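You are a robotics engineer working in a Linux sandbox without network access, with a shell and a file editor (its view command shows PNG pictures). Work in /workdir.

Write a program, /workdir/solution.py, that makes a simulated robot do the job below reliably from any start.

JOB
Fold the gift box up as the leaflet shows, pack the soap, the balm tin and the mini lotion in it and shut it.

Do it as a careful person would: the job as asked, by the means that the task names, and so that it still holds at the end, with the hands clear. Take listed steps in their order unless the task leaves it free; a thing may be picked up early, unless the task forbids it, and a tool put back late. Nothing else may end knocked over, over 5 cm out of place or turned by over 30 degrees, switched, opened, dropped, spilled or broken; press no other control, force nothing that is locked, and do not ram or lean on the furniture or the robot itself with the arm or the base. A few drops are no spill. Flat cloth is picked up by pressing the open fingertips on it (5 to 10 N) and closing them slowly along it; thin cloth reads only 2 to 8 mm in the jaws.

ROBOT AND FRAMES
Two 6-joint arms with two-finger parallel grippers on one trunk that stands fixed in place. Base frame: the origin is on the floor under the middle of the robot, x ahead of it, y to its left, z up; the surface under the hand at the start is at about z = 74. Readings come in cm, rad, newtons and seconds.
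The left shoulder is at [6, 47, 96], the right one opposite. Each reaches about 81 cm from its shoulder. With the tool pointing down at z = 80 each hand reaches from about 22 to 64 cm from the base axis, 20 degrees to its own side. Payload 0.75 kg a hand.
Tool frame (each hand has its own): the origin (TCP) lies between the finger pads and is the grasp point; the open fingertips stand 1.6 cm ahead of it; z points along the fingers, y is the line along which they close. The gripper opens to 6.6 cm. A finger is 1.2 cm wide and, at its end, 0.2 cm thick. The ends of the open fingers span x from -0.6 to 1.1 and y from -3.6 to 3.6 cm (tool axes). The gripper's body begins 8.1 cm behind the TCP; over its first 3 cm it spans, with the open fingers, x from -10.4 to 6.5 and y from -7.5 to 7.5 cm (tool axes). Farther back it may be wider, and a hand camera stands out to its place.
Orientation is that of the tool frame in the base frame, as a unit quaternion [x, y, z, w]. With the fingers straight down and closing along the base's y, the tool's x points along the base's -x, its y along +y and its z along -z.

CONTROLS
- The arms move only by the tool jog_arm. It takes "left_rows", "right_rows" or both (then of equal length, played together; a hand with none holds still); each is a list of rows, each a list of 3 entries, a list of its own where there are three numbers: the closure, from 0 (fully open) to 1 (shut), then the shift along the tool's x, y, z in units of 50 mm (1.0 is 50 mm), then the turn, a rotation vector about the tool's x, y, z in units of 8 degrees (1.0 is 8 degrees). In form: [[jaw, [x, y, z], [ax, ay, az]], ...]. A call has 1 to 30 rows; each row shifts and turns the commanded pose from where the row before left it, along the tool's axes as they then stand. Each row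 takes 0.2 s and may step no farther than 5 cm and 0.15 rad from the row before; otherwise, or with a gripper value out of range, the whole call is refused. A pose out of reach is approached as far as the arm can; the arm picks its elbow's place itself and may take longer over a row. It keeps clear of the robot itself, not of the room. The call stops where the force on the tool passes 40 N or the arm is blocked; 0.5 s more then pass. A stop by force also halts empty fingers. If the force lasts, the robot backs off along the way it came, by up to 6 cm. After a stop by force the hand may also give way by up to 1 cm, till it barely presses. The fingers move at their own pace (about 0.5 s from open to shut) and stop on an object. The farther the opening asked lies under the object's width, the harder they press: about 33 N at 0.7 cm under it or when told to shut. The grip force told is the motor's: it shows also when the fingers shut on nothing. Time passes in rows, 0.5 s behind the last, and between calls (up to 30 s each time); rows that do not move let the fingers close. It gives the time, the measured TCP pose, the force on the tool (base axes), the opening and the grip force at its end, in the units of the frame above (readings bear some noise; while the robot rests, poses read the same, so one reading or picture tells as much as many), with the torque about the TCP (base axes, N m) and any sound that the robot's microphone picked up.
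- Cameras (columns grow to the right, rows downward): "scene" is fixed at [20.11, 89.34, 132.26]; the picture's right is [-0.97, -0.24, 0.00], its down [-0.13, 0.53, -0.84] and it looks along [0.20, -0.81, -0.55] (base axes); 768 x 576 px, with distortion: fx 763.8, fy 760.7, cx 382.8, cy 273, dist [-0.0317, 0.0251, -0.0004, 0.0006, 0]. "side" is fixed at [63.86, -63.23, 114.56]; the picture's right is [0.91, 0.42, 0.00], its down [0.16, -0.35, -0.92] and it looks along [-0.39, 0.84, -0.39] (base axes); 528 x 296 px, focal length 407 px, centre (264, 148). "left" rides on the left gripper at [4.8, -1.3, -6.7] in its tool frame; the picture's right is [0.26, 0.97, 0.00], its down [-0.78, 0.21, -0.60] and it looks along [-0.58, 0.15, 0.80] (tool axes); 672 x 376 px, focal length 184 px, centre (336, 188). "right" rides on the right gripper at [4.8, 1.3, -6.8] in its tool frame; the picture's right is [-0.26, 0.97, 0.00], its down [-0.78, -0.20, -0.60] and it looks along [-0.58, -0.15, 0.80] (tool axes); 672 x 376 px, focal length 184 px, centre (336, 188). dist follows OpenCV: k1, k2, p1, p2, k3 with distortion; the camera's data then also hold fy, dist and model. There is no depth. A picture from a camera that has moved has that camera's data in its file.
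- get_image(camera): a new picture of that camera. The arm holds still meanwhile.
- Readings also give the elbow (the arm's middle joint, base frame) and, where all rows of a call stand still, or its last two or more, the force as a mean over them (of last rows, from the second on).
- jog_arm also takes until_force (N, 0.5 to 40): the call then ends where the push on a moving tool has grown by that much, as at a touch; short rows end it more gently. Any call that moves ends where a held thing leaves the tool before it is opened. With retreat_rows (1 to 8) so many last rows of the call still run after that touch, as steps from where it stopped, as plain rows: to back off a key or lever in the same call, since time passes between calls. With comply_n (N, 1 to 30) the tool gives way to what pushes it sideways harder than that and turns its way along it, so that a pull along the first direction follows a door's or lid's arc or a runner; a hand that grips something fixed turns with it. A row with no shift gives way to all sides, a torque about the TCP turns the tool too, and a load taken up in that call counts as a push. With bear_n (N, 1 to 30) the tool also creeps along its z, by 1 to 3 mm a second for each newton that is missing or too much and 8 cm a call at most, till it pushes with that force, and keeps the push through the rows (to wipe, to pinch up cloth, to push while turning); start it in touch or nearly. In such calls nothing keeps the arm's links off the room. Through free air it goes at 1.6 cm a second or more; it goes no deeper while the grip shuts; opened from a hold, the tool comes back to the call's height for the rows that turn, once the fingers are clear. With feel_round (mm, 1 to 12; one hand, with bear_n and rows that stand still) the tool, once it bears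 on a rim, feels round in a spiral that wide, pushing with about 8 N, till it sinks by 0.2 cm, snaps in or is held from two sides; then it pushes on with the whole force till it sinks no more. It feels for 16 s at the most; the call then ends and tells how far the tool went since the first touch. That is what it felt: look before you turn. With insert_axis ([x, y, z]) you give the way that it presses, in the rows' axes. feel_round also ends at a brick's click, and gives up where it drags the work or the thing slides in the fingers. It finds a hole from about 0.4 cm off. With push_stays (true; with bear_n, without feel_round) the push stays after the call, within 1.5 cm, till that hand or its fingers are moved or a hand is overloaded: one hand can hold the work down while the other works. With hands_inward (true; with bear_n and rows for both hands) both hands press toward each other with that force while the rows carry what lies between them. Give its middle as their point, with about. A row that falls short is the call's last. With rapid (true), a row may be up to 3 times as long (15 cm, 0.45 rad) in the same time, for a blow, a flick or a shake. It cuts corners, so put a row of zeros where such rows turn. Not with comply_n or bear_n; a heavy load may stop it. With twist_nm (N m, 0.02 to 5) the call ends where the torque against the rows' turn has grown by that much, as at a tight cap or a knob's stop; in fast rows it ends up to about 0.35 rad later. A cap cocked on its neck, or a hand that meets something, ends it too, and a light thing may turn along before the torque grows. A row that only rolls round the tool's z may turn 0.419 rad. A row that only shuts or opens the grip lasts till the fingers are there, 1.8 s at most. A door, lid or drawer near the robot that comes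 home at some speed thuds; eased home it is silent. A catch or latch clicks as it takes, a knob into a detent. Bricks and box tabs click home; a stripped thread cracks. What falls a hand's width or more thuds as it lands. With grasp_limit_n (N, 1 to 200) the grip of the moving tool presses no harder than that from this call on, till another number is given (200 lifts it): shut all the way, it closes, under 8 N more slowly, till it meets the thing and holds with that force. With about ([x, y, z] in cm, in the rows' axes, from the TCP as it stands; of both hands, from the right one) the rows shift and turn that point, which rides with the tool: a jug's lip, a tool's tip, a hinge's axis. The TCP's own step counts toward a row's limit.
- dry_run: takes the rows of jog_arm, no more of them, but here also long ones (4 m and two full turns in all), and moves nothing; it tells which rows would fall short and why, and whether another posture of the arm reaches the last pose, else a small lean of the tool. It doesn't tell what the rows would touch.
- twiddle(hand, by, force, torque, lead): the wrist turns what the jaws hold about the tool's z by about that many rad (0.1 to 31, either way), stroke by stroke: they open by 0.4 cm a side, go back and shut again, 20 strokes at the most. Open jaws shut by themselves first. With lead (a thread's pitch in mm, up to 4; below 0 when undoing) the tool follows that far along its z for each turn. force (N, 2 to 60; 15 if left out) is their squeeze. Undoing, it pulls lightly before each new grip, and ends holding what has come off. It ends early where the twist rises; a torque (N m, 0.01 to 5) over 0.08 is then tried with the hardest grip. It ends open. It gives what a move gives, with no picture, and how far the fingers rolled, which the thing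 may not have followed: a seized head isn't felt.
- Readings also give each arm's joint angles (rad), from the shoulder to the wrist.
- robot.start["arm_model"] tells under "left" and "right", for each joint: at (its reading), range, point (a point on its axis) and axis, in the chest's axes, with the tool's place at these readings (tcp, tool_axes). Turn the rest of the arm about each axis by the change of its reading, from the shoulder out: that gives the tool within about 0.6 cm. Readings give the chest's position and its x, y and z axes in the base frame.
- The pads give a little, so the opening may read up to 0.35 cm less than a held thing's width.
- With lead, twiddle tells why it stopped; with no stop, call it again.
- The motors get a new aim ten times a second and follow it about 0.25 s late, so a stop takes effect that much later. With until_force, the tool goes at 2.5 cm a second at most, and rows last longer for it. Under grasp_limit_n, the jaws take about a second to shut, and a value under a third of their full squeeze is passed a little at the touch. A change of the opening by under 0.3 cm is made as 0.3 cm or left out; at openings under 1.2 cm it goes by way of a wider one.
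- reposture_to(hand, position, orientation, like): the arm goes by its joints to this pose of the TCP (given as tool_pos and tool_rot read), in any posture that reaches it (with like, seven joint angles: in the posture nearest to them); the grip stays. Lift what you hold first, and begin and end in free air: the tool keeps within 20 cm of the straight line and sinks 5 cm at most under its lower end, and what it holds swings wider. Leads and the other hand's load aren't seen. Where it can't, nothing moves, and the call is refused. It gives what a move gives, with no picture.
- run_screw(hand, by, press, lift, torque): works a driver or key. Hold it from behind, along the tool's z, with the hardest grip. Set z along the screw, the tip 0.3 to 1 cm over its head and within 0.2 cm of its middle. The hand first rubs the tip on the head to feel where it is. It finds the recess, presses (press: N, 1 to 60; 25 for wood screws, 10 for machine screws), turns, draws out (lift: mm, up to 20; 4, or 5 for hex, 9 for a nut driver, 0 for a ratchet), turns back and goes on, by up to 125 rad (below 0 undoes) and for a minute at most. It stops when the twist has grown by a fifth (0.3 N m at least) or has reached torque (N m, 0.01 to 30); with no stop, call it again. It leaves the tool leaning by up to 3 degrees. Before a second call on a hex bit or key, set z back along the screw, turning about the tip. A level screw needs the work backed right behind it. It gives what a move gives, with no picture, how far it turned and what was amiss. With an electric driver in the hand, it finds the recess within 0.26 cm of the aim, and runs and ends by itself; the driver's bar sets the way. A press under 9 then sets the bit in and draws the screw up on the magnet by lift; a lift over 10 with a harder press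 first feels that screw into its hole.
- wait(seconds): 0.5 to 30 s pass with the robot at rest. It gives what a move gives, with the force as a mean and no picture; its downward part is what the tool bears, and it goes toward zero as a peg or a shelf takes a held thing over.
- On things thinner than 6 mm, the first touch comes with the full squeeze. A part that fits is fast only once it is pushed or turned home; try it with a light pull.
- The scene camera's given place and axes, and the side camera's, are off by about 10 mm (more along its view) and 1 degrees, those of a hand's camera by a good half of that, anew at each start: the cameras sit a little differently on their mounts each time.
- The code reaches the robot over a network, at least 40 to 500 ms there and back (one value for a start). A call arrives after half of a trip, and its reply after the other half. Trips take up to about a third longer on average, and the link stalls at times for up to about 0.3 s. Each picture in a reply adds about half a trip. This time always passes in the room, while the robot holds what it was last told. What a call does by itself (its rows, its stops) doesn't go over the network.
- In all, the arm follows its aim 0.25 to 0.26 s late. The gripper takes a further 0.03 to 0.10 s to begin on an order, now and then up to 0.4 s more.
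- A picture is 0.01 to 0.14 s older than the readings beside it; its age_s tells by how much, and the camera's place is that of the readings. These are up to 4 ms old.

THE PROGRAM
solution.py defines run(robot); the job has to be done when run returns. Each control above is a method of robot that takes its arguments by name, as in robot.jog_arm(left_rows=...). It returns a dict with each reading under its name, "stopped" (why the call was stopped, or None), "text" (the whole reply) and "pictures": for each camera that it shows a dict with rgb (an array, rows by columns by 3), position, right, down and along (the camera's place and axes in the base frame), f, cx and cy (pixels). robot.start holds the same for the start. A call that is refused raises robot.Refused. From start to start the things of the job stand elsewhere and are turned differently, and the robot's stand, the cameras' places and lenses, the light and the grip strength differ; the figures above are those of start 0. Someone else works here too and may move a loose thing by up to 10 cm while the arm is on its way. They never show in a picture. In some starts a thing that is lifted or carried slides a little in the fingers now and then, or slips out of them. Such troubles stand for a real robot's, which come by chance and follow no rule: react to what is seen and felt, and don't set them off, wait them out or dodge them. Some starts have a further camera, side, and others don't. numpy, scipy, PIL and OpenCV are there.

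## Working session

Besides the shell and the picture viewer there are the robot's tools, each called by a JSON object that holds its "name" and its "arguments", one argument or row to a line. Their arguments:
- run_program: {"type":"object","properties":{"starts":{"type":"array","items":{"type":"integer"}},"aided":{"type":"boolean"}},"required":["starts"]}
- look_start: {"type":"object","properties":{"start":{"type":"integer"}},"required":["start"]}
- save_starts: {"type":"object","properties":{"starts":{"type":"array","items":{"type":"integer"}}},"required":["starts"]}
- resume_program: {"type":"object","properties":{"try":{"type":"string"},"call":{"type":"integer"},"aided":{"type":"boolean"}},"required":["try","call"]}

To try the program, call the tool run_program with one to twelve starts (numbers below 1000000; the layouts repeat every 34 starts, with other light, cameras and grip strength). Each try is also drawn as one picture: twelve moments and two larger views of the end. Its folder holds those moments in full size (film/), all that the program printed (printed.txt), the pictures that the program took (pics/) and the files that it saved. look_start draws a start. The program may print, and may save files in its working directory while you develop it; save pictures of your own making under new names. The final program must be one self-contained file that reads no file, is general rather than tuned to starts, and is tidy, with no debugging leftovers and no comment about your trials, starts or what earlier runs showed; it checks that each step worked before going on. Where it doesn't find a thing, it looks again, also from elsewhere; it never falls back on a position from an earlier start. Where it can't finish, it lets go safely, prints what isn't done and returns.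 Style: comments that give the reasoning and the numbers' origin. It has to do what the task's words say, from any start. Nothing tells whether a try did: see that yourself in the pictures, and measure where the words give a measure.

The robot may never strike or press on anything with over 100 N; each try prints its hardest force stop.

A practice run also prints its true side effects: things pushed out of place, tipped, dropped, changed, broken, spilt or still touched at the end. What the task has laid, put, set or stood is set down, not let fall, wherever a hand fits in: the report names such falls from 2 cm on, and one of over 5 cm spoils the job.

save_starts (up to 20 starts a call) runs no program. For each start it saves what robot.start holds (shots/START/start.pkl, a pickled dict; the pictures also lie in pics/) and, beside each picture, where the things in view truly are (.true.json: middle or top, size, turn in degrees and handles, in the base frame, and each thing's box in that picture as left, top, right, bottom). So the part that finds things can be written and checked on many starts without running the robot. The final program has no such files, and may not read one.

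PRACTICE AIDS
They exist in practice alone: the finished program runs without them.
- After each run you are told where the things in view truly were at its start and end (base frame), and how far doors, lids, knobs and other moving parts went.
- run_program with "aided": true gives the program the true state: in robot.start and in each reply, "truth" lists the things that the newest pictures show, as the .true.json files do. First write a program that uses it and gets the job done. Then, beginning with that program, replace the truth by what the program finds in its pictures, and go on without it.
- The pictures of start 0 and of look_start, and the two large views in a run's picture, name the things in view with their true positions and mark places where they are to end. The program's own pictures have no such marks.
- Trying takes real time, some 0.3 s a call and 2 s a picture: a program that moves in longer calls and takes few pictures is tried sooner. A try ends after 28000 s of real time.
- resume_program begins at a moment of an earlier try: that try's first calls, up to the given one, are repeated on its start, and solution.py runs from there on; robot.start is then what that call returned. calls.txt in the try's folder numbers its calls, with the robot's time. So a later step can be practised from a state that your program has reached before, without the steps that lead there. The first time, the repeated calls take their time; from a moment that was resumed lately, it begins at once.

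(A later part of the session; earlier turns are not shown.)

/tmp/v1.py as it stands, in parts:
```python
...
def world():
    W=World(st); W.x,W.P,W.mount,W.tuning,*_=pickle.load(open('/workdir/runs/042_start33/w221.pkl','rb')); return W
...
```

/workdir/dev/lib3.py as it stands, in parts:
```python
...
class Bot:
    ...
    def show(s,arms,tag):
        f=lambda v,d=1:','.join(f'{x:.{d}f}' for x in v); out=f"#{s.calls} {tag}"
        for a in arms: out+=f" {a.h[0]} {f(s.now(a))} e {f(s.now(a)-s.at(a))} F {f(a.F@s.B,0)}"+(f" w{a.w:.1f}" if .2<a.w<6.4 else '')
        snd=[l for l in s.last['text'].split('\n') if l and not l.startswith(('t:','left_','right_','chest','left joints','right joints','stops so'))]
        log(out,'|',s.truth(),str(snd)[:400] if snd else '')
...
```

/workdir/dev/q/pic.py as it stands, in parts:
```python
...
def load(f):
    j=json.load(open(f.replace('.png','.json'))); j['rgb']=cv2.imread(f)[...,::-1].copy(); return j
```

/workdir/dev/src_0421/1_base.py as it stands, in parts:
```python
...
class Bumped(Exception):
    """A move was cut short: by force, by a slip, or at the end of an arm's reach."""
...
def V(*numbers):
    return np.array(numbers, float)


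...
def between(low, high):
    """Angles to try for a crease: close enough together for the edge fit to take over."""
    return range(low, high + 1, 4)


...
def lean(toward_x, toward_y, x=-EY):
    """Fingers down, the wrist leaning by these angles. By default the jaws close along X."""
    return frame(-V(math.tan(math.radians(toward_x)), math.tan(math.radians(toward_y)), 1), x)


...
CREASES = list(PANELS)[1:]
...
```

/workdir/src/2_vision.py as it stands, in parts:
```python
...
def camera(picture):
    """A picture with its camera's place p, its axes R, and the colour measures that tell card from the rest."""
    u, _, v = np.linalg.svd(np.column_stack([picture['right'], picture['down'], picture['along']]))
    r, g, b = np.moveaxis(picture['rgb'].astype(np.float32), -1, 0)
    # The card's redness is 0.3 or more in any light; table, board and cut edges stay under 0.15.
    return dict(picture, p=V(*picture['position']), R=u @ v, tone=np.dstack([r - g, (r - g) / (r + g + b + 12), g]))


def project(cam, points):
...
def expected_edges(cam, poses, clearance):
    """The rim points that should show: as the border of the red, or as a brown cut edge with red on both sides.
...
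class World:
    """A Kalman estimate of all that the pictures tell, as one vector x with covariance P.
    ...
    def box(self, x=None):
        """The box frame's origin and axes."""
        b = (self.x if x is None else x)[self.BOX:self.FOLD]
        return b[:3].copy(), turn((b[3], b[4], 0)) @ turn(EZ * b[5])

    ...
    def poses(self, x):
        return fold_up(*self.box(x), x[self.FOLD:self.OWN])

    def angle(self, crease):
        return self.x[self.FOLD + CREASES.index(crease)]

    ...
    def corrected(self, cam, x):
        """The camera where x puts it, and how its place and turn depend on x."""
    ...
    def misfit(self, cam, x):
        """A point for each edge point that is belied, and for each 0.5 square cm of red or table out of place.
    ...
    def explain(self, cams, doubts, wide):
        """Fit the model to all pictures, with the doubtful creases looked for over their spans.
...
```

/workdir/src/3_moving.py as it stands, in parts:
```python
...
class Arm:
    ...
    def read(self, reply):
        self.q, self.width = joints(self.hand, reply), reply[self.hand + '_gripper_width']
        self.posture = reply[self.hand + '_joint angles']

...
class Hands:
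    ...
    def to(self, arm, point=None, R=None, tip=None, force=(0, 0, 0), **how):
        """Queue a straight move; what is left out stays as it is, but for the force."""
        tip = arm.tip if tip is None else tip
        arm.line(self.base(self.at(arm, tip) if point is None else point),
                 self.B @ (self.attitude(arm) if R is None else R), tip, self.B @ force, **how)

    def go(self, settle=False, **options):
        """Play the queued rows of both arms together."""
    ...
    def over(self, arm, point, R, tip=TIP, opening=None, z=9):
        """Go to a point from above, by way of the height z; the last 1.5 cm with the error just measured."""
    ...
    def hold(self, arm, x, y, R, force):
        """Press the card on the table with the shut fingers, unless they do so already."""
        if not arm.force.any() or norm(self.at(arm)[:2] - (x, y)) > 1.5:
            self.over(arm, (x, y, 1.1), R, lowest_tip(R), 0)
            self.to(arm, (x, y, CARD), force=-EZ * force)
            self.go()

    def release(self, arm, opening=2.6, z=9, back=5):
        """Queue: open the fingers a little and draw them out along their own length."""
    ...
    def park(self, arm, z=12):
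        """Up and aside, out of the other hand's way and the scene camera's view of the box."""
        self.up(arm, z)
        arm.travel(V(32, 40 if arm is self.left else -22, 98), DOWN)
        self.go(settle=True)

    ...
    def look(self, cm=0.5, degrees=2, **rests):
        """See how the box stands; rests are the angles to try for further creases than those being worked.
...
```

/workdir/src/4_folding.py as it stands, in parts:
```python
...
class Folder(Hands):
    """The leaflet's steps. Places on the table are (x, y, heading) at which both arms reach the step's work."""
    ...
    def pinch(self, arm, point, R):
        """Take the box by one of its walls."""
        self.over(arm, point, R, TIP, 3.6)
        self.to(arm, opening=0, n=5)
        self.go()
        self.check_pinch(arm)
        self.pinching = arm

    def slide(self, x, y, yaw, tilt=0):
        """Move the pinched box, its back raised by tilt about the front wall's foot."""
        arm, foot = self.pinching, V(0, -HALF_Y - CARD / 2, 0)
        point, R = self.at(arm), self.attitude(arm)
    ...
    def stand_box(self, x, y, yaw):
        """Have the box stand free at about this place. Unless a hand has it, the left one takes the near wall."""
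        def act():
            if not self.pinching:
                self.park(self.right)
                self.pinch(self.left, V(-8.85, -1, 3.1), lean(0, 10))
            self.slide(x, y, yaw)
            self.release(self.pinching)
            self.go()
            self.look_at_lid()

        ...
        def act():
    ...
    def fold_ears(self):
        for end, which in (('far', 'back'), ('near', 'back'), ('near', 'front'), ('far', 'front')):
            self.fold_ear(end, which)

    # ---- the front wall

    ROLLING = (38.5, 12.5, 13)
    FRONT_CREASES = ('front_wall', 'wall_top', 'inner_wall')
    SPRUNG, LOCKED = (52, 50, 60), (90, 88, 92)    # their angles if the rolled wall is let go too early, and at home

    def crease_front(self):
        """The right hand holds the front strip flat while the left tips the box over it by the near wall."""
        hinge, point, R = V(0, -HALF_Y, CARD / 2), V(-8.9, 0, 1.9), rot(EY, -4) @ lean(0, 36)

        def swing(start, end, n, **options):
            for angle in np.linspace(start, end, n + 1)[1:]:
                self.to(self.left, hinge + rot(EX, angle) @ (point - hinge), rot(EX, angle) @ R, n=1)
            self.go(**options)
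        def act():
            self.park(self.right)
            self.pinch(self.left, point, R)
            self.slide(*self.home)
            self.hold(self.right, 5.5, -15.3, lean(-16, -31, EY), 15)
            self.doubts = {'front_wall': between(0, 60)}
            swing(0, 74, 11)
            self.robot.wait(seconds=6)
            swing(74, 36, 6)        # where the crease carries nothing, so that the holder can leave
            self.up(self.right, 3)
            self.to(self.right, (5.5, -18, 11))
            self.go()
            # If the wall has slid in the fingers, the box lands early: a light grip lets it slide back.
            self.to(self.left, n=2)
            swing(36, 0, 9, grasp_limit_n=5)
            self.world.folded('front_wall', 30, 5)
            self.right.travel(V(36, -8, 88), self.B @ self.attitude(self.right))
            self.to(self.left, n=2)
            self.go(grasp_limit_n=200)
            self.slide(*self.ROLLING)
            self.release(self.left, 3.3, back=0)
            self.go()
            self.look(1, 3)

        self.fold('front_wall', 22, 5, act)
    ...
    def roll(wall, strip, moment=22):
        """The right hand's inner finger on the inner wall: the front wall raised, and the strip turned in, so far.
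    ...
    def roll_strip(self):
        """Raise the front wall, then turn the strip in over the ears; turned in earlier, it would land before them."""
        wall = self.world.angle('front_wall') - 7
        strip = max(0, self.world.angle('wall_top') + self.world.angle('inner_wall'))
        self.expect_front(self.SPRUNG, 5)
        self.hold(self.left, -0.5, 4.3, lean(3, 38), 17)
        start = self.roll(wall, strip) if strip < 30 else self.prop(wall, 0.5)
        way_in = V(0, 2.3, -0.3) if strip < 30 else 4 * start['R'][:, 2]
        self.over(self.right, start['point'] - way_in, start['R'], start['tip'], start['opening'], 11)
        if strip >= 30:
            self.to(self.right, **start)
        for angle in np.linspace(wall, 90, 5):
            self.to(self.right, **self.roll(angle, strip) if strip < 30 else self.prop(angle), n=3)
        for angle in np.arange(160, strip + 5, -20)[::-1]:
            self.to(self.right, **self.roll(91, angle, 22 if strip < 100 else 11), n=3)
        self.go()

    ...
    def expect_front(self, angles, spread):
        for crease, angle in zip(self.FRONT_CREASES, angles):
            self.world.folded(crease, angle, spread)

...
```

```bash
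cd /workdir; cat dev/q/show.py; W=230 dev/ls runs/100_start234 "crease_front" "XXXX" | head -50; ls runs/100_start234
```

```text
"""show.py ex*.pkl ... : replay explain and draw the model on the pictures -> /tmp/show.png"""
import sys,pickle,numpy as np,glob
exec(''.join(open(f).read() for f in sorted(glob.glob('/workdir/src/*.py'))))
rows=[]
for f in sys.argv[1:]:
    S=pickle.load(open(f,'rb')); W=World.__new__(World); W.x,W.P,W.mount,W.calibrating=S['x'].copy(),S['P'].copy(),S['mount'],False
    cams=[dict(c,tone=camera(c)['tone']) for c in S['cams']]
    before={c:round(W.angle(c)) for c in ('back_wall','lid','flap')}
    ok=W.explain(cams,S['doubts'],S['wide'])
    print(f,ok,before,{c:(round(W.angle(c)),S['T'][c]['now']) for c in ('back_wall','lid','flap')})
    ims=[]
    for c in cams:
        W.x[W.OWN:]=0
        c=W.corrected(c,W.x)[0]; o=project(c,W.box()[0]+W.box()[1]@V(0,8,7)); k=3 if c['name']=='scene' else 2
        h=int(260/k); x0,y0=int(np.clip(o[0]-h,0,c['rgb'].shape[1]-2*h)),int(np.clip(o[1]-h,0,c['rgb'].shape[0]-2*h))
        im=cv2.resize(c['rgb'][y0:y0+2*h,x0:x0+2*h,::-1],None,fx=k,fy=k,interpolation=cv2.INTER_CUBIC)
        i,p,uv,n,line=expected_edges(c,W.poses(W.x),3)
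        for (u,v),l in zip(uv,line): cv2.circle(im,(int((u-x0+.5)*k),int((v-y0+.5)*k)),1,(255,255,0) if l else (0,255,255),-1)
        ims.append(cv2.resize(im,(520,520)))
    rows.append(np.hstack(ims))
cv2.imwrite('/tmp/show.png',np.vstack(rows))
== #165 t=356 crease_front
-- #165 t=356 try: the front wall does not stay folded
#169 pinch<act2 l -8.6,-0.3,2.0 e 0.3,-0.3,0.1 F -1,-0,1 w0.19 | 0.2,-0.0,-0.0  
#170 slide<act2 l -8.9,-0.0,2.0 e 0.0,-0.0,0.1 F -1,2,3 w0.19 | -0.0,0.3,0.0  
#173 hold<act2 r 5.5,-15.5,-0.0 e 0.0,-0.2,-0.3 F -3,-6,18 w0.00 | -0.0,0.2,0.0  
#174 swing<act2 l -9.1,-6.3,7.2 e -0.2,0.4,-0.1 F -1,5,2 w0.21 | -0.1,-4.3,1.0 T69 fw=67  
#176 swing<act2 l -9.2,-2.2,5.5 e -0.3,0.1,-0.1 F 4,-4,-4 w0.21 | -0.3,-0.9,1.0 T32 fw=29  
#177 act2<crease_front r 5.3,-17.9,10.5 e -0.2,0.1,-0.5 F 5,3,-1 w0.00 | -0.4,-1.1,0.0 T32 fw=32  
#178 swing<act2 l -8.9,-0.0,2.0 e 0.0,-0.0,0.1 F 0,-1,3 w0.25 | -0.1,0.0,-1.0 fw=32  
#179 act2<crease_front l -8.8,0.0,2.0 e 0.1,0.0,0.1 F -0,-0,4 w0.19 r -6.2,-27.2,13.5 e 0.1,0.1,-0.5 F 2,3,-2 w0.00 | -0.1,0.1,-1.0 fw=32  
#180 slide<act2 l -8.6,0.1,2.0 e 0.3,0.1,0.1 F -0,3,5 w0.19 | 0.2,0.5,1.0 fw=32  
#181 act2<crease_front l -9.0,0.4,8.9 e -0.1,0.4,-0.1 F 0,1,-2 w3.32 | 0.1,0.4,0.0 fw=32  
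#183 LOOK SLSLSL at 38.5,13.0,13.4 fw=42 OFF fw+10 | 0.0,-0.0,-0.4 fw=32 ns=85
== #183 t=403 roll_front
-- #183 t=403 try: the front wall does not lock
#186 hold<roll_strip l -0.6,4.4,0.1 e -0.1,0.1,-0.2 F -3,7,21 w0.00 | 0.1,-0.1,-0.4 fw=32  
#190 roll_strip<act2 r -1.4,-6.9,1.4 e 1.1,-2.0,-0.5 F -4,-4,2 w2.75 | 0.1,-0.1,-0.4 fw=23  
#191 seat_tabs<act2 l -0.5,4.4,0.1 e -0.0,0.1,-0.1 F -3,5,13 w0.00 r -1.9,-6.7,3.3 e 0.6,-0.1,0.9 F 4,4,1 w0.00 | 0.1,-0.2,-0.4 fw=28  
#192 seat_tabs<act2 r -1.8,-6.7,3.3 e 0.7,-0.1,0.9 F 4,4,1 w0.00 | 0.1,-0.2,-0.4 fw=28  
#195 seat_tabs<act2 l 6.0,-5.6,3.1 e -0.3,0.6,-2.0 F -2,1,2 w0.00 | 0.1,-0.2,-0.4 fw=28  
#196 seat_tabs<act2 l 9.7,-0.1,10.4 e 0.7,-0.1,0.4 F 5,-5,-1 w0.00 | 0.1,-0.2,-0.4 fw=28  
#197 seat_tabs<act2 r -5.3,-6.9,8.9 e 0.1,-0.3,-0.1 F 1,1,-3 | 0.0,-0.2,-0.4 fw=28  
#200 LOOK LSLSLs! at 38.5,12.7,12.6 iw=111 fw=35 OFF fw+7 wt+49 iw+111 ns+9 | 0.0,0.0,0.4 fw=28 ns=77
-- #200 t=442 try: the front wall does not lock
#203 hold<roll_strip l -0.8,4.5,0.0 e -0.3,0.2,-0.2 F -4,7,22 w0.00 | 0.1,-0.1,0.4 fw=28  
#206 roll_strip<act2 r -3.5,-6.0,3.9 e -1.0,1.0,0.2 F -4,-4,1 | 0.2,-0.2,0.4 fw=28  
#207 seat_tabs<act2 l -0.7,4.4,0.0 e -0.2,0.1,-0.2 F -3,5,14 w0.00 r -2.5,-6.4,2.6 e -0.0,0.1,0.2 F -2,-4,2 w0.00 | 0.2,-0.2,0.4 fw=28  
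#208 seat_tabs<act2 r -2.6,-6.3,2.6 e -0.1,0.2,0.2 F -2,-4,3 w0.00 | 0.2,-0.2,0.4 fw=28  
#211 seat_tabs<act2 l 6.1,-5.3,3.3 e -0.2,0.6,-1.8 F 0,-1,0 w0.00 | 0.2,-0.3,-0.6 fw=28  
#212 seat_tabs<act2 l 9.5,-0.2,10.2 e 0.5,-0.2,0.2 F 5,-4,-1 w0.00 | 0.2,-0.2,-0.6 fw=28  
#213 seat_tabs<act2 r -5.7,-6.5,8.8 e -0.3,0.1,-0.2 F 0,1,-3 | -1.1,0.4,-4.6 fw=28  
#216 LOOK LSLSLs! at 37.4,13.2,8.1 iw=-0 fw=26 OFF wt+50 ns+4 | 0.1,-0.0,-0.1 fw=28 ns=82
-- #216 t=477 try: the front wall does not lock
#219 hold<roll_strip l -0.6,4.4,0.1 e -0.1,0.1,-0.2 F -4,6,20 w0.00 | 0.3,-0.2,-0.1 fw=29  
#223 roll_strip<act2 r -1.9,-6.5,1.1 e 0.6,-1.6,-0.8 F -2,-5,2 w2.75 | 0.3,-0.2,-0.1 fw=20  
#224 seat_tabs<act2 l -0.6,4.4,0.1 e -0.1,0.1,-0.2 F -3,4,12 w0.00 r -2.5,-6.5,2.9 e 0.0,0.1,0.5 F 3,5,1 w0.19 | 0.3,-0.2,-0.1 fw=23  
#225 seat_tabs<act2 r -2.5,-6.5,2.9 e 0.0,0.1,0.5 F 4,4,-2 w0.21 | 0.3,-0.2,-0.1 fw=23  
#228 seat_tabs<act2 l 5.9,-5.4,3.2 e -0.4,0.6,-1.9 F -0,-0,1 w0.00 | 0.3,-0.3,-0.1 fw=23  
#229 seat_tabs<act2 l 9.3,-0.0,10.1 e 0.3,-0.0,0.1 F 5,-4,-2 w0.00 | 0.2,-0.3,-0.1 fw=23  
#230 seat_tabs<act2 r -5.7,-6.7,8.5 e -0.3,-0.2,-0.5 F 1,0,-2 | 0.2,-0.3,-0.1 fw=23  
#233 LOOK LSLSLs! at 37.5,12.9,7.8 iw=93 fw=30 OFF fw+8 wt+51 iw+94 ns+15 | 0.0,-0.0,0.2 fw=23 ns=71
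-- #233 t=516 try: the front wall does not lock
#236 hold<roll_strip l -0.8,4.5,0.1 e -0.3,0.2,-0.2 F -6,7,24 w0.00 | 0.1,-0.0,0.2 fw=23  
#239 roll_strip<act2 r -1.7,-5.5,2.1 e 0.8,-0.5,0.2 F -3,-5,2 w2.77 | 0.2,-0.1,0.2 fw=23  
#240 seat_tabs<act2 l -0.7,4.3,0.0 e -0.2,0.0,-0.2 F -3,4,14 w0.00 r -2.1,-5.9,3.6 e 0.4,0.7,1.2 F 3,5,2 w0.00 | 0.3,-0.3,0.2 fw=23  
#241 seat_tabs<act2 r -2.1,-5.9,3.6 e 0.4,0.7,1.2 F 3,4,0 w0.00 | 0.3,-0.3,0.2 fw=23  
#244 seat_tabs<act2 l 6.1,-5.0,3.5 e -0.2,0.4,-1.6 F 1,-0,1 w0.00 | 0.2,-0.3,0.2 fw=23  
#245 seat_tabs<act2 l 9.4,-0.2,10.3 e 0.4,-0.2,0.3 F 6,-4,-1 w0.00 | 0.2,-0.3,0.2 fw=23  
#246 seat_tabs<act2 r -5.4,-6.1,9.4 e 0.0,0.5,0.4 F 1,1,-2 | 0.2,-0.3,0.2 fw=23  
#252 LOOK LSLSl!s!LSLSLs! at 37.6,12.5,7.4 iw=88 fw=34 OFF fw+11 wt+51 iw+89 ns+16 | 0.1,0.0,0.6 fw=23 ns=70
calls.txt
ex103.pkl
ex112.pkl
ex119.pkl
ex124.pkl
ex138.pkl
ex147.pkl
ex156.pkl
ex165.pkl
ex183.pkl
ex200.pkl
ex216.pkl
ex233.pkl
ex249.pkl
ex252.pkl
ex49.pkl
ex58.pkl
ex69.pkl
ex79.pkl
ex91.pkl
ex98.pkl
film
film.png
log.txt
pics
printed.txt
solution.py
w0.pkl
w103.pkl
w124.pkl
w138.pkl
w147.pkl
w156.pkl
w165.pkl
w183.pkl
w200.pkl
w216.pkl
w233.pkl
w40.pkl
w49.pkl
w58.pkl
w69.pkl
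```

```bash
cd /workdir; cat > dev/q/showf.py <<'E'
"""showf.py ex*.pkl ... : replay explain and draw the model on the pictures (front wall) -> /tmp/show.png"""
import sys,pickle,numpy as np,glob
exec(''.join(open(f).read() for f in sorted(glob.glob('/workdir/src/*.py'))))
rows=[]
N=('front_wall','wall_top','inner_wall')
for f in sys.argv[1:]:
    S=pickle.load(open(f,'rb')); W=World.__new__(World); W.x,W.P,W.mount,W.calibrating=S['x'].copy(),S['P'].copy(),S['mount'],False
    cams=[dict(c,tone=camera(c)['tone']) for c in S['cams']]
    before={c:round(W.angle(c)) for c in N}
    ok=W.explain(cams,S['doubts'],S['wide'])
    print(f,ok,before,{c:(round(W.angle(c)),S['T'][c]['now']) for c in N})
    ims=[]
    for c in cams:
        W.x[W.OWN:]=0
        c=W.corrected(c,W.x)[0]; o=project(c,W.box()[0]+W.box()[1]@V(0,-6,3)); k=3 if c['name']=='scene' else 2
        h=int(300/k); x0,y0=int(np.clip(o[0]-h,0,c['rgb'].shape[1]-2*h)),int(np.clip(o[1]-h,0,c['rgb'].shape[0]-2*h))
        im=cv2.resize(c['rgb'][y0:y0+2*h,x0:x0+2*h,::-1],None,fx=k,fy=k,interpolation=cv2.INTER_CUBIC)
        i,p,uv,n,line=expected_edges(c,W.poses(W.x),3)
        for (u,v),l in zip(uv,line): cv2.circle(im,(int((u-x0+.5)*k),int((v-y0+.5)*k)),1,(255,255,0) if l else (0,255,255),-1)
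        ims.append(cv2.resize(im,(600,600)))
    rows.append(np.hstack(ims))
cv2.imwrite('/tmp/show.png',np.vstack(rows))
E
python3 dev/q/showf.py runs/100_start234/ex183.pkl runs/100_start234/ex200.pkl
for r in runs/09[0-9]_* runs/100_*; do grep -A14 '== .* crease_front' $r/log.txt | grep LOOK | head -1 | sed -E 's/.*LOOK ([^ ]*) at [^ ]* fw=([0-9]+).*\|.* fw=([0-9]+).*/\1 \2 \3/' ; done | awk '{print $2-$3}' | sort -n | uniq -c
```

```text
runs/100_start234/ex183.pkl True {'front_wall': 30, 'wall_top': 0, 'inner_wall': 0} {'front_wall': (42, 31.6), 'wall_top': (0, -0.0), 'inner_wall': (0, 0.2)}
runs/100_start234/ex200.pkl True {'front_wall': 52, 'wall_top': 50, 'inner_wall': 60} {'front_wall': (35, 28.1), 'wall_top': (49, -0.0), 'inner_wall': (111, 0.2)}
      1 -4
      1 -3
      3 -2
      6 -1
     14 0
      5 1
      2 3
      1 10
```

View /tmp/show.png

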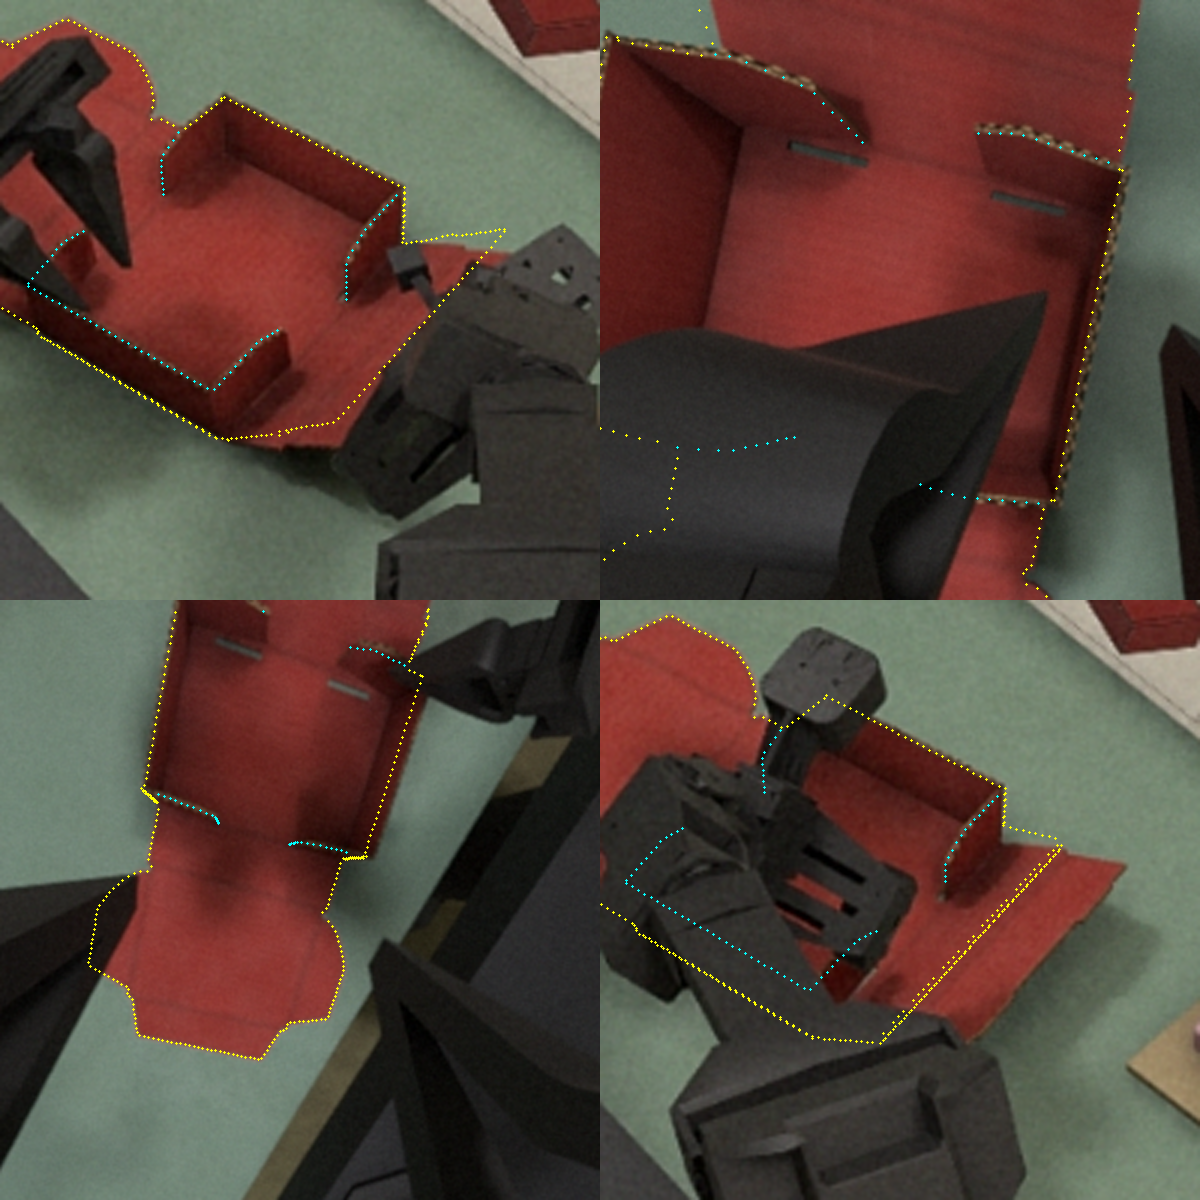

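```bash
cd /workdir; cat > /tmp/a.py <<'E'
import sys,pickle,numpy as np,glob
exec(''.join(open(f).read() for f in sorted(glob.glob('/workdir/src/*.py'))))
S=pickle.load(open(sys.argv[1],'rb')); W=World.__new__(World); W.x,W.P,W.mount,W.calibrating=S['x'].copy(),S['P'].copy(),S['mount'],False
cams=[dict(c,tone=camera(c)['tone']) for c in S['cams']]
N=('front_wall','wall_top','inner_wall')
f0,s0=World.fit,World.sweep
def fit(w,cam,*a):
    r=f0(w,cam,*a); print('fit',cam['name'],r,[round(w.angle(n),1) for n in N]); return r
def sweep(w,cams,creases,choices):
    cr,x=np.atleast_1d(creases),w.x.copy(); k=[w.FOLD+CREASES.index(c) for c in cr]
    for c in cams: print(c['name'],[(ch,round(w.misfit(c,x))) for ch in choices for x[k] in [ch]])
    s0(w,cams,creases,choices); print('sweep',creases,[round(w.angle(n),1) for n in N])
World.fit,World.sweep=fit,sweep
W.explain(cams,S['doubts'],S['wide'])
E
python3 /tmp/a.py runs/100_start234/ex183.pkl
```

```text
fit scene True [np.float64(42.1), np.float64(0.1), np.float64(0.1)]
fit left True [np.float64(42.1), np.float64(0.1), np.float64(0.1)]
scene [(0, 154), (4, 145), (8, 141), (12, 139), (16, 134), (20, 132), (24, 129), (28, 126), (32, 125), (36, 141), (40, 158), (44, 189), (48, 241), (52, 267), (56, 292), (60, 346)]
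left [(0, 1), (4, -1), (8, -4), (12, -4), (16, -6), (20, -8), (24, -13), (28, -16), (32, -17), (36, -16), (40, -14), (44, -11), (48, -8), (52, -6), (56, -5), (60, -3)]
sweep front_wall [np.float64(32.0), np.float64(0.1), np.float64(0.1)]
fit scene True [np.float64(42.0), np.float64(0.1), np.float64(0.1)]
fit left True [np.float64(42.0), np.float64(0.1), np.float64(0.1)]
scene [(0, 153), (4, 145), (8, 140), (12, 138), (16, 133), (20, 131), (24, 128), (28, 125), (32, 123), (36, 141), (40, 159), (44, 188), (48, 241), (52, 268), (56, 293), (60, 344)]
left [(0, 0), (4, -2), (8, -5), (12, -7), (16, -7), (20, -11), (24, -16), (28, -17), (32, -18), (36, -17), (40, -15), (44, -11), (48, -9), (52, -7), (56, -6), (60, -4)]
sweep front_wall [np.float64(32.0), np.float64(0.1), np.float64(0.1)]
fit scene True [np.float64(41.8), np.float64(0.1), np.float64(0.1)]
fit left True [np.float64(41.9), np.float64(0.1), np.float64(0.1)]
```

```bash
cd /workdir; cat dev/q/allfit.py; ls -d runs/09[5-9]* runs/100* | wc -l; ls runs/*/ex*.pkl | wc -l; df -h /workdir | tail -1; grep -h 'seat_tabs<' runs/09[5-9]*/log.txt runs/100*/log.txt | grep -oE ' r .* w[0-9.]+' | grep -oE 'w[0-9.]+$' | sort | uniq -c | awk '{printf "%s:%s ", $2, $1}'
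```

```text
"""replay all looks with variants: allfit.py PREFIX part"""
import sys,pickle,numpy as np,glob,re
exec(''.join(open(f).read() for f in sorted(glob.glob('/workdir/src/*.py'))))
cv2.setNumThreads(1)
res={}
for r in sorted(glob.glob('runs/'+sys.argv[1]+'*'))[int(sys.argv[2])::2]:
    L=open(r+'/log.txt').read(); n0=int(re.search(r'== #(\d+) t=\d+ raise_back',L)[1])
    looks=[int(n) for n in re.findall(r'#(\d+) LOOK',L) if int(n)<n0+10]
    for n in looks:
        try: S=pickle.load(open(f'{r}/ex{n}.pkl','rb'))
        except: continue
        T=S['T']; out=f"{r[-3:]} #{n} {list(S['doubts'])[:1]}"
        cams=[dict(c,tone=camera(c)['tone']) for c in S['cams']]; worst=0
        for v in ('old','rev'):
            W=World.__new__(World); W.x,W.P,W.mount,W.calibrating=S['x'].copy(),S['P'].copy(),S['mount'],False
            ok=W.explain(cams[::-1] if v=='rev' else cams,S['doubts'],S['wide'])
            b=T['gift_box']; eb=V(*b['centre'][:2],b['yaw'])-V(*W.box()[0][:2],W.yaw)-S['t0']
            e={c:W.angle(c)-T[c]['now'] for c in CREASES if c in T and not T[c].get('old')}
            k=max(e,key=lambda c:abs(e[c])); res.setdefault(v,[]).append([norm(eb[:2]),abs(eb[2]),abs(e[k]),not ok]); worst=max(worst,abs(e[k])/7,norm(eb[:2])/0.6,1.1*(not ok))
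            out+=f" | {v}{'' if ok else '!'} {norm(eb[:2]):.1f} {eb[2]:.1f} {k} {e[k]:+.0f}"
        if worst>1: print(out)
for v,e in res.items(): print(v,len(e),np.mean(e,0).round(2),np.max(e,0).round(1))
25
2470
/dev/vda        252G   16G   66G  19% /
w0.00:6 w0.19:1 w0.21:1 w0.81:1 w0.82:1 w0.83:3 w0.84:11 w0.85:5 w0.86:13 w0.87:9 w0.88:3 w1.18:1 w1.29:1 w1.43:1 w1.57:1 w2.16:3 w2.17:4 w2.18:2 w2.19:3 w2.20:6 w2.21:2 w2.22:1 w2.23:1 w2.24:1 w2.43:1 w2.46:1 w2.47:1 w2.48:2 w2.49:3 w2.50:5 w2.52:2 w2.54:1 w2.55:1 w2.56:1 w2.58:1 w2.59:1 w2.60:2 w2.62:1 
```

```bash
cd /workdir; cat > dev/q/guard.py <<'E'
"""guard.py glob part: after explain, cost of the fitted crease against the best choice, with the true errors"""
import sys,pickle,numpy as np,glob,re
exec(''.join(open(f).read() for f in sorted(glob.glob('/workdir/src/*.py'))))
cv2.setNumThreads(1)
for f in sorted(sum((glob.glob(f'runs/{p}*/ex*.pkl') for p in sys.argv[1].split(',')),[]))[int(sys.argv[2])::2]:
    S=pickle.load(open(f,'rb')); T=S['T']
    if not S['doubts'] or 'gift_box' not in T: continue
    cams=[dict(c,tone=camera(c)['tone']) for c in S['cams']]
    W=World.__new__(World); W.x,W.P,W.mount,W.calibrating=S['x'].copy(),S['P'].copy(),S['mount'],False
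    if not W.explain(cams,S['doubts'],S['wide']): continue
    for c,choices in S['doubts'].items():
        if not isinstance(c,str) or c not in T: continue
        x=W.x.copy(); k=W.FOLD+CREASES.index(c); now=sum(W.misfit(cam,x) for cam in cams); a=x[k]
        costs=[sum(W.misfit(cam,x) for cam in cams) for x[k] in choices]; b=choices[np.argmin(costs)]
        print(f,c,round(now-min(costs),1),round(a-T[c]['now'],1),round(b-T[c]['now'],1),T[c].get('old',0),flush=True)
E
(timeout 500 python3 dev/q/guard.py 100,097 0 > /tmp/g0 & timeout 500 python3 dev/q/guard.py 100,097 1 > /tmp/g1; wait); cat /tmp/g0 /tmp/g1 | wc -l; cat /tmp/g0 /tmp/g1 | sort -k3 -n -r | head -30; echo; cat /tmp/g0 /tmp/g1 | awk '($4>6||$4<-6)' | head -40
```

```text
588
runs/100_start234/ex183.pkl front_wall 61.3 10.3 0.4 0
runs/100_start237/ex388.pkl lid 42.7 1.4 -8.9 0
runs/100_start234/ex233.pkl inner_wall 24.7 94.0 113.1 0
runs/100_start228/ex346.pkl flap 20.4 0.7 7.6 0
runs/100_start228/ex240.pkl flap 18.5 1.8 7.6 0
runs/100_start238/ex212.pkl flap 18.3 -3.2 0.6 0
runs/097_start349/ex280.pkl flap 16.4 1.4 6.8 0
runs/100_start234/ex200.pkl front_wall 15.1 7.4 1.9 0
runs/100_start238/ex222.pkl flap 15.0 -2.7 1.9 0
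runs/100_start231/ex242.pkl flap 14.7 2.2 8.1 0
runs/100_start228/ex183.pkl front_wall 14.2 2.0 0.6 0
runs/100_start228/ex245.pkl flap 14.0 0.3 3.6 0
runs/100_start228/ex204.pkl flap 13.6 -0.6 4.6 0
runs/100_start233/ex226.pkl flap 13.5 -3.9 0.6 0
runs/100_start235/ex107.pkl near_side 13.2 -1.3 0.5 0
runs/100_start228/ex214.pkl far_wing 12.3 -2.2 3.5 0
runs/100_start238/ex248.pkl flap 12.2 0.7 7.1 0
runs/097_start342/ex193.pkl flap 12.2 2.0 4.6 0
runs/100_start231/ex247.pkl flap 12.1 0.0 4.1 0
runs/100_start230/ex353.pkl flap 12.1 0.3 6.7 0
runs/100_start237/ex212.pkl far_wing 12.0 -1.9 1.5 0
runs/097_start349/ex407.pkl flap 11.9 -0.1 2.9 0
runs/100_start235/ex222.pkl flap 11.8 -2.6 -0.9 0
runs/097_start360/ex228.pkl flap 11.7 -1.4 4.6 0
runs/097_start349/ex285.pkl flap 11.6 0.1 2.8 0
runs/097_start349/ex136.pkl near_side 11.6 -0.6 1.8 0
runs/097_start351/ex223.pkl far_wing 11.4 -1.8 5.2 0
runs/097_start342/ex229.pkl flap 11.4 0.8 4.3 0
runs/097_start322/ex150.pkl near_side 11.4 0.3 2.5 0
runs/100_start232/ex239.pkl flap 11.3 -3.1 0.6 0

runs/097_start304/ex392.pkl flap 0.7 -27.2 -24.4 0
runs/097_start331/ex247.pkl flap 6.3 6.7 12.3 0
runs/097_start331/ex420.pkl flap 0.0 -43.8 -44.4 0
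runs/097_start331/ex420.pkl lid -0.9 7.4 -1.2 0
runs/097_start342/ex219.pkl flap 0.6 7.6 15.5 0
runs/097_start342/ex376.pkl flap -1.5 -47.2 -44.5 0
runs/097_start351/ex397.pkl flap 0.1 -44.2 -44.9 0
runs/100_start230/ex447.pkl flap 0.1 -47.5 -45.6 0
runs/100_start231/ex411.pkl flap 0.0 -41.3 -40.5 0
runs/100_start234/ex183.pkl front_wall 61.3 10.3 0.4 0
runs/100_start235/ex396.pkl flap 0.0 -42.8 -42.0 0
runs/100_start235/ex396.pkl back_wall 4.6 -6.4 -7.2 0
runs/097_start209/ex379.pkl flap -2.0 -29.5 -30.5 0
runs/097_start308/ex386.pkl flap 0.3 -42.1 -40.9 0
runs/097_start322/ex474.pkl flap 0.0 -37.6 -37.2 0
runs/097_start322/ex474.pkl back_wall -6.9 -6.1 -3.3 0
runs/097_start349/ex428.pkl flap 0.1 -40.7 -41.5 0
runs/097_start360/ex413.pkl flap 0.0 -21.1 -27.0 0
runs/100_start228/ex418.pkl flap 0.3 -44.6 -44.2 0
runs/100_start229/ex431.pkl flap 1.4 -40.3 -32.3 0
runs/100_start233/ex416.pkl flap 0.0 -34.7 -34.8 0
runs/100_start234/ex200.pkl inner_wall 0.1 110.9 111.8 0
runs/100_start234/ex200.pkl front_wall 15.1 7.4 1.9 0
runs/100_start234/ex233.pkl inner_wall 24.7 94.0 113.1 0
runs/100_start234/ex233.pkl front_wall -1.2 7.5 7.2 0
runs/100_start234/ex252.pkl inner_wall 10.5 89.1 77.1 0
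runs/100_start234/ex252.pkl front_wall 4.5 11.0 7.0 0
runs/100_start236/ex394.pkl flap 2.1 -40.9 -44.9 0
runs/100_start239/ex397.pkl flap -0.4 -36.3 -36.9 0
```

```bash
cd /workdir; python3 - <<'E'
import re
p='src/4_folding.py'; s=open(p).read()
def rep(a,b):
    global s
    assert s.count(a)==1,(a,s.count(a)); s=s.replace(a,b)
rep("""    SPRUNG, LOCKED = (52, 50, 60), (90, 88, 92)    # their angles if the rolled wall is let go too early, and at home
""","""    # Their angles before the strip is rolled in, if it is let go too early, and at home.
    UNROLLED, SPRUNG, LOCKED = (30, 0, 0), (52, 50, 60), (90, 88, 92)
""")
rep("""            self.release(self.left, 3.3, back=0)
            self.go()
            self.look(1, 3)
""","""            self.release(self.left, 3.3, back=0)
            self.park(self.right)
            self.look(1, 3)
""")
rep("""        wall = self.world.angle('front_wall') - 7
        strip = max(0, self.world.angle('wall_top') + self.world.angle('inner_wall'))
""","""        strip = max(0, self.world.angle('wall_top') + self.world.angle('inner_wall'))
        wall = min(self.world.angle('front_wall'), 28 if strip < 30 else 90) - 7        # well under the card
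""")
rep("""            self.go()
            if right.width < 1:
                break
        self.to(right, n=2)
""","""            self.go()
            if right.width < 1:
                break
        if right.width < 0.5:
            raise Bumped('the right hand does not have the doubled wall')
        self.to(right, n=2)
""")
rep("""        def act():
            self.stand_box(*self.ROLLING)
            self.clicks = 0
            self.doubts = {self.FRONT_CREASES: (self.SPRUNG, self.LOCKED),
                           'inner_wall': between(0, 112), 'front_wall': between(30, 96)}
""","""        def act():
            self.crease_front()     # in case the wall has been pushed down again
            self.stand_box(*self.ROLLING)
            self.clicks = 0
            self.doubts = {self.FRONT_CREASES: (self.UNROLLED, self.SPRUNG, self.LOCKED),
                           'inner_wall': between(0, 112), 'front_wall': between(10, 96)}
""")
open(p,'w').write(s)
E
cat > /tmp/x.py <<'E'
Folder.SLOPPY=1
_rs0=Folder.roll_strip
def _rs(s):
    if Folder.SLOPPY:
        Folder.SLOPPY=0
        import inspect,textwrap
        strip=0; wall=35
        s.expect_front(s.SPRUNG, 5)
        s.hold(s.left, -0.5, 4.3, lean(3, 38), 17)
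        start = s.roll(wall, strip); way_in=V(0,2.3,-0.3)
        s.over(s.right, start['point'] - way_in, start['R'], start['tip'], start['opening'], 11)
        for angle in np.linspace(wall, 90, 5): s.to(s.right, **s.roll(angle, strip), n=3)
        for angle in np.arange(160, strip + 5, -20)[::-1]: s.to(s.right, **s.roll(91, angle, 22), n=3)
        s.go(); return
    _rs0(s)
Folder.roll_strip=_rs
E
cp /tmp/x.py dev/x_miss.py; dev/mk runs/100_start234/w183.pkl stop=raise_back dev/x_miss.py
```

```text
(no output)
```

{"name": "resume_program", "arguments": {
  "try": "runs/100_start234",
  "call": 183,
  "aided": true
}}

```text
start 234: the program ran to its end; ended at 481 s after 37 calls; force stops 0; side effects: none; picture: runs/101_start234/film.png
truly, at the start (base frame, cm): gift box middle [44.5, 9.9, 74.1], turned 2.0 degrees; soap middle [50.3, -11.7, 75.9], turned 10.0 degrees; gift box inside top [44.5, 10.1, 74.3], turned 2.0 degrees; balm tin middle [51.9, -20.5, 75.8], turned -6.0 degrees; mini lotion middle [51.4, -29.3, 75.9], turned 89.0 degrees; gift box left side middle [33.5, 9.5, 74.1], turned to 0.0 degrees (shut 90.0, open 0.0); gift box left front ear middle [33.8, 0.1, 74.1], turned to -0.0 degrees (shut 90.0, open 0.0); gift box left back ear middle [33.2, 18.8, 74.1], turned to 0.0 degrees (shut 90.0, open 0.0); gift box inner wall middle [45.0, -4.9, 74.1], turned to 0.0 degrees (shut 90.0, open 0.0); gift box wall top middle [44.9, -2.2, 74.1], turned to -0.0 degrees (shut 90.0, open 0.0); parts board middle [50.9, -20.5, 74.4], turned 4.0 degrees; gift box back wall middle [44.3, 19.2, 74.1], turned to -0.0 degrees (shut 90.0, open 0.0); gift box front wall middle [44.8, 0.6, 74.1], turned to -0.0 degrees (shut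 90.0, open 0.0); gift box left lid wing middle [34.0, 28.0, 74.1], turned to 0.0 degrees (shut 90.0, open 0.0); gift box lid middle [44.0, 28.0, 74.1], turned to 0.0 degrees (shut 90.0, open 0.0); gift box right side middle [55.6, 10.2, 74.1], turned to 0.0 degrees (shut 90.0, open 0.0)
truly, at the end (base frame, cm): gift box middle [39.4, 12.7, 74.2], turned 15.0 degrees; soap middle [50.3, -11.7, 75.9], turned 10.0 degrees; gift box inside top [39.3, 12.9, 74.3], turned 15.0 degrees; balm tin middle [51.9, -20.5, 75.8], turned -6.0 degrees; mini lotion middle [51.4, -29.3, 75.9], turned 89.0 degrees; gift box left front ear middle [35.5, 4.9, 76.6], turned to 89.6 degrees (shut 90.0, open 0.0); gift box wall top middle [41.0, 6.3, 78.9], turned to 91.5 degrees (shut 90.0, open 0.0); gift box left side middle [31.0, 10.5, 76.6], turned to 89.4 degrees (shut 90.0, open 0.0); gift box inner wall middle [40.9, 6.7, 76.6], turned to 87.6 degrees (shut 90.0, open 0.0); gift box front wall middle [41.1, 6.0, 76.6], turned to 89.4 degrees (shut 90.0, open 0.0); gift box right front ear middle [46.6, 7.8, 76.6], turned to 89.6 degrees (shut 90.0, open 0.0); gift box left back ear middle [31.9, 17.7, 76.6], turned to 86.4 degrees (shut 90.0, open 0.0); gift box right side middle [47.8, 14.9, 76.6], turned to 89.4 degrees (shut 90.0, open 0.0); gift box right back ear middle [43.4, 20.7, 76.6], turned to 86.5 degrees (shut 90.0, open 0.0); gift box back wall middle [37.0, 21.7, 74.2], turned to -0.1 degrees (shut 90.0, open 0.0); gift box lid middle [34.8, 30.2, 74.1], turned to 0.0 degrees (shut 90.0, open 0.0)
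truly, parts that move: gift box left side turns from 90 (shut) to 0 (open) degrees: 0 at the start, 0 to 143.8 on the way, 89.4 at the end; gift box left front ear turns from 90 (shut) to 0 (open) degrees: -0 at the start, -21.7 to 149.9 on the way, 89.6 at the end; gift box left back ear turns from 90 (shut) to 0 (open) degrees: 0 at the start, -21.7 to 150.2 on the way, 86.4 at the end; gift box inner wall turns from 90 (shut) to 0 (open) degrees: 0 at the start, 0 to 108.6 on the way, 87.6 at the end; gift box wall top turns from 90 (shut) to 0 (open) degrees: -0 at the start, -0.2 to 97.2 on the way, 91.5 at the end; gift box back wall turns from 90 (shut) to 0 (open) degrees: -0 at the start, -1.3 to 0.3 on the way, -0.1 at the end; gift box front wall turns from 90 (shut) to 0 (open) degrees: -0 at the start, -1.5 to 90.3 on the way, 89.4 at the end; gift box left lid wing turns from 90 (shut) to 0 (open) degrees: 0 at the start, 0 to 0.6 on the way, 0.4 at the end
finished
```

```bash
cd /workdir; W=230 dev/ls runs/101_start234; dev/mk
```

```text
== #183 t=403 roll_front
-- #183 t=403 try: the front wall does not lock
#186 hold<_rs l -0.5,4.4,0.1 e -0.0,0.1,-0.2 F -4,8,22 w0.00 | 0.0,-0.1,-0.4 fw=32  
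#190 _rs<act2 r -1.6,-6.7,1.4 e 0.9,-1.7,-0.5 F -3,-5,2 w2.75 | 0.1,-0.1,-0.4 fw=24  
#191 seat_tabs<act2 l -0.4,4.3,0.1 e 0.1,0.0,-0.1 F -2,5,14 w0.00 r -2.1,-6.4,3.2 e 0.4,0.1,0.8 F 3,3,2 w0.08 | 0.1,-0.2,-0.4 fw=28  
#192 let_go<roll_front r -2.4,-6.3,3.3 e -0.3,0.1,0.0 F -2,-3,-1 w1.55 | 0.1,-0.2,-0.4 fw=28  
#193 let_go<roll_front r -5.2,-6.4,11.9 e -0.2,0.1,-0.1 F 1,1,-3 w2.62 | 0.1,-0.2,-0.4 fw=28  
#195 let_go<roll_front l -0.6,4.1,0.2 e -0.2,-0.2,0.1 F -0,1,0 w1.51 | 0.4,-0.2,-0.4 fw=29  
#196 let_go<roll_front l -0.8,6.6,19.7 e -0.6,-0.3,-0.3 F 0,0,-2 w2.56 | 0.3,-0.3,0.6 fw=29  
#201 LOOK LSLSLS at 38.9,12.7,13.5 iw=0 fw=27 OFF ns+10 | 0.0,-0.1,0.5 fw=29? ns=76
-- #201 t=438 try: the front wall does not lock
#204 hold<roll_strip l -0.6,4.3,0.1 e -0.1,0.0,-0.2 F -5,7,22 w0.00 | 0.0,-0.2,0.5 fw=29  
#208 roll_strip<_rs r -2.8,-5.0,1.8 e -0.3,-0.1,-0.1 F -4,3,3 w2.83 | 0.1,-0.3,0.5 iw=62 wt=97  
#209 seat_tabs<act2 l -0.6,4.1,0.1 e -0.1,-0.2,-0.1 F -1,1,10 w0.00 r -2.5,-6.7,2.3 e -0.0,-0.2,-0.1 F 2,3,1 w0.84 g23 | 0.2,-0.4,1.5 iw=109 wt=72  
#210 seat_tabs<act2 r -2.6,-6.8,2.3 e -0.1,-0.2,-0.1 F 3,2,-2 w0.84 g23 | 0.2,-0.4,1.5 iw=109 wt=72  
#213 seat_tabs<act2 l 6.2,-6.2,5.0 e -0.1,0.1,-0.1 F 0,2,19 w0.00 | 0.2,-0.2,0.5 T1 iw=108 wt=72  
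#214 seat_tabs<act2 l 6.2,-6.2,4.9 e -0.1,0.1,-0.2 F -4,5,24 w0.00 | 0.1,-0.3,1.5 iw=96 wt=84 heard: click, click 
#215 seat_tabs<act2 l 6.2,-6.1,4.8 e -0.1,0.2,-0.3 F -2,4,25 w0.00 r -2.6,-6.8,2.3 e -0.1,-0.2,-0.1 F -1,0,-1 w2.18 | 0.1,-0.3,1.5 iw=88 wt=91  
#216 seat_tabs<act2 l 9.0,-0.0,9.8 e 0.0,-0.0,-0.2 F 6,-5,-1 w0.00 | 0.2,-0.4,1.5 iw=88 wt=92  
#217 seat_tabs<act2 r -5.6,-6.6,8.7 e -0.2,-0.0,-0.3 F 0,1,-2 w2.50 | 0.2,-0.4,1.5 iw=88 wt=92  
#220 LOOK LSLSLS at 39.0,12.4,14.6 OFF iw+4 | 0.1,-0.0,0.4 iw=88 wt=92
FINISHED t=481 0.1,-0.0,0.4 iw=88 wt=92
```

{"name": "run_program", "arguments": {
  "starts": [234],
  "aided": true
}}

```text
start 234: the program ran to its end; ended at 830 s after 395 calls; force stops 0; side effects: none; picture: runs/102_start234/film.png
truly, at the start (base frame, cm): gift box middle [44.5, 9.9, 74.1], turned 2.0 degrees; soap middle [50.3, -11.7, 75.9], turned 10.0 degrees; gift box inside top [44.5, 10.1, 74.3], turned 2.0 degrees; balm tin middle [51.9, -20.5, 75.8], turned -6.0 degrees; mini lotion middle [51.4, -29.3, 75.9], turned 89.0 degrees; gift box left side middle [33.5, 9.5, 74.1], turned to 0.0 degrees (shut 90.0, open 0.0); gift box left front ear middle [33.8, 0.1, 74.1], turned to -0.0 degrees (shut 90.0, open 0.0); gift box left back ear middle [33.2, 18.8, 74.1], turned to 0.0 degrees (shut 90.0, open 0.0); gift box inner wall middle [45.0, -4.9, 74.1], turned to 0.0 degrees (shut 90.0, open 0.0); gift box wall top middle [44.9, -2.2, 74.1], turned to -0.0 degrees (shut 90.0, open 0.0); parts board middle [50.9, -20.5, 74.4], turned 4.0 degrees; gift box back wall middle [44.3, 19.2, 74.1], turned to -0.0 degrees (shut 90.0, open 0.0); gift box front wall middle [44.8, 0.6, 74.1], turned to -0.0 degrees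 (shut 90.0, open 0.0); gift box left lid wing middle [34.0, 28.0, 74.1], turned to 0.0 degrees (shut 90.0, open 0.0); gift box lid middle [44.0, 28.0, 74.1], turned to 0.0 degrees (shut 90.0, open 0.0); gift box right side middle [55.6, 10.2, 74.1], turned to 0.0 degrees (shut 90.0, open 0.0)
truly, at the end (base frame, cm): gift box middle [39.7, 17.6, 74.1], turned 14.0 degrees; soap middle [37.3, 15.3, 75.4], turned -168.0 degrees; gift box inside top [39.6, 17.8, 74.3], turned 14.0 degrees; balm tin middle [44.4, 17.5, 75.3], turned 96.0 degrees; mini lotion middle [39.4, 21.6, 75.4], turned -75.0 degrees; gift box back wall middle [38.0, 24.4, 76.6], turned to 87.3 degrees (shut 90.0, open 0.0); gift box left back ear middle [32.3, 22.5, 76.6], turned to 89.4 degrees (shut 90.0, open 0.0); gift box right back ear middle [43.9, 25.5, 76.6], turned to 89.4 degrees (shut 90.0, open 0.0); gift box lid middle [39.5, 18.3, 79.0], turned to 92.6 degrees (shut 90.0, open 0.0); parts board middle [50.9, -20.5, 74.4], turned 4.0 degrees; gift box left lid wing middle [31.6, 16.0, 77.2], turned to 87.7 degrees (shut 90.0, open 0.0); gift box right lid wing middle [47.6, 20.0, 77.2], turned to 87.9 degrees (shut 90.0, open 0.0); gift box left side middle [31.3, 15.5, 76.6], turned to 89.2 degrees (shut 90.0, open 0.0); gift box right side middle [48.1, 19.7, 76.6], turned to 89.2 degrees (shut 90.0, open 0.0); gift box wall top middle [41.3, 11.2, 79.0], turned to 87.5 degrees (shut 90.0, open 0.0); gift box lid flap middle [41.1, 12.0, 77.0], turned to 87.0 degrees (shut 90.0, open 0.0)
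truly, parts that move: gift box left side turns from 90 (shut) to 0 (open) degrees: 0 at the start, 0 to 144.6 on the way, 89.2 at the end; gift box left front ear turns from 90 (shut) to 0 (open) degrees: -0 at the start, -37.4 to 149.8 on the way, 89.6 at the end; gift box left back ear turns from 90 (shut) to 0 (open) degrees: 0 at the start, -23.7 to 149.6 on the way, 89.4 at the end; gift box inner wall turns from 90 (shut) to 0 (open) degrees: 0 at the start, 0 to 110.9 on the way, 91.6 at the end; gift box wall top turns from 90 (shut) to 0 (open) degrees: -0 at the start, -0.2 to 97.1 on the way, 87.5 at the end; gift box back wall turns from 90 (shut) to 0 (open) degrees: -0 at the start, -1.4 to 90.5 on the way, 87.3 at the end; gift box front wall turns from 90 (shut) to 0 (open) degrees: -0 at the start, -1.2 to 90.6 on the way, 89.4 at the end; gift box left lid wing turns from 90 (shut) to 0 (open) degrees: 0 at the start, -0.5 to 144.9 on the way, 87.7 at the end
finished
```

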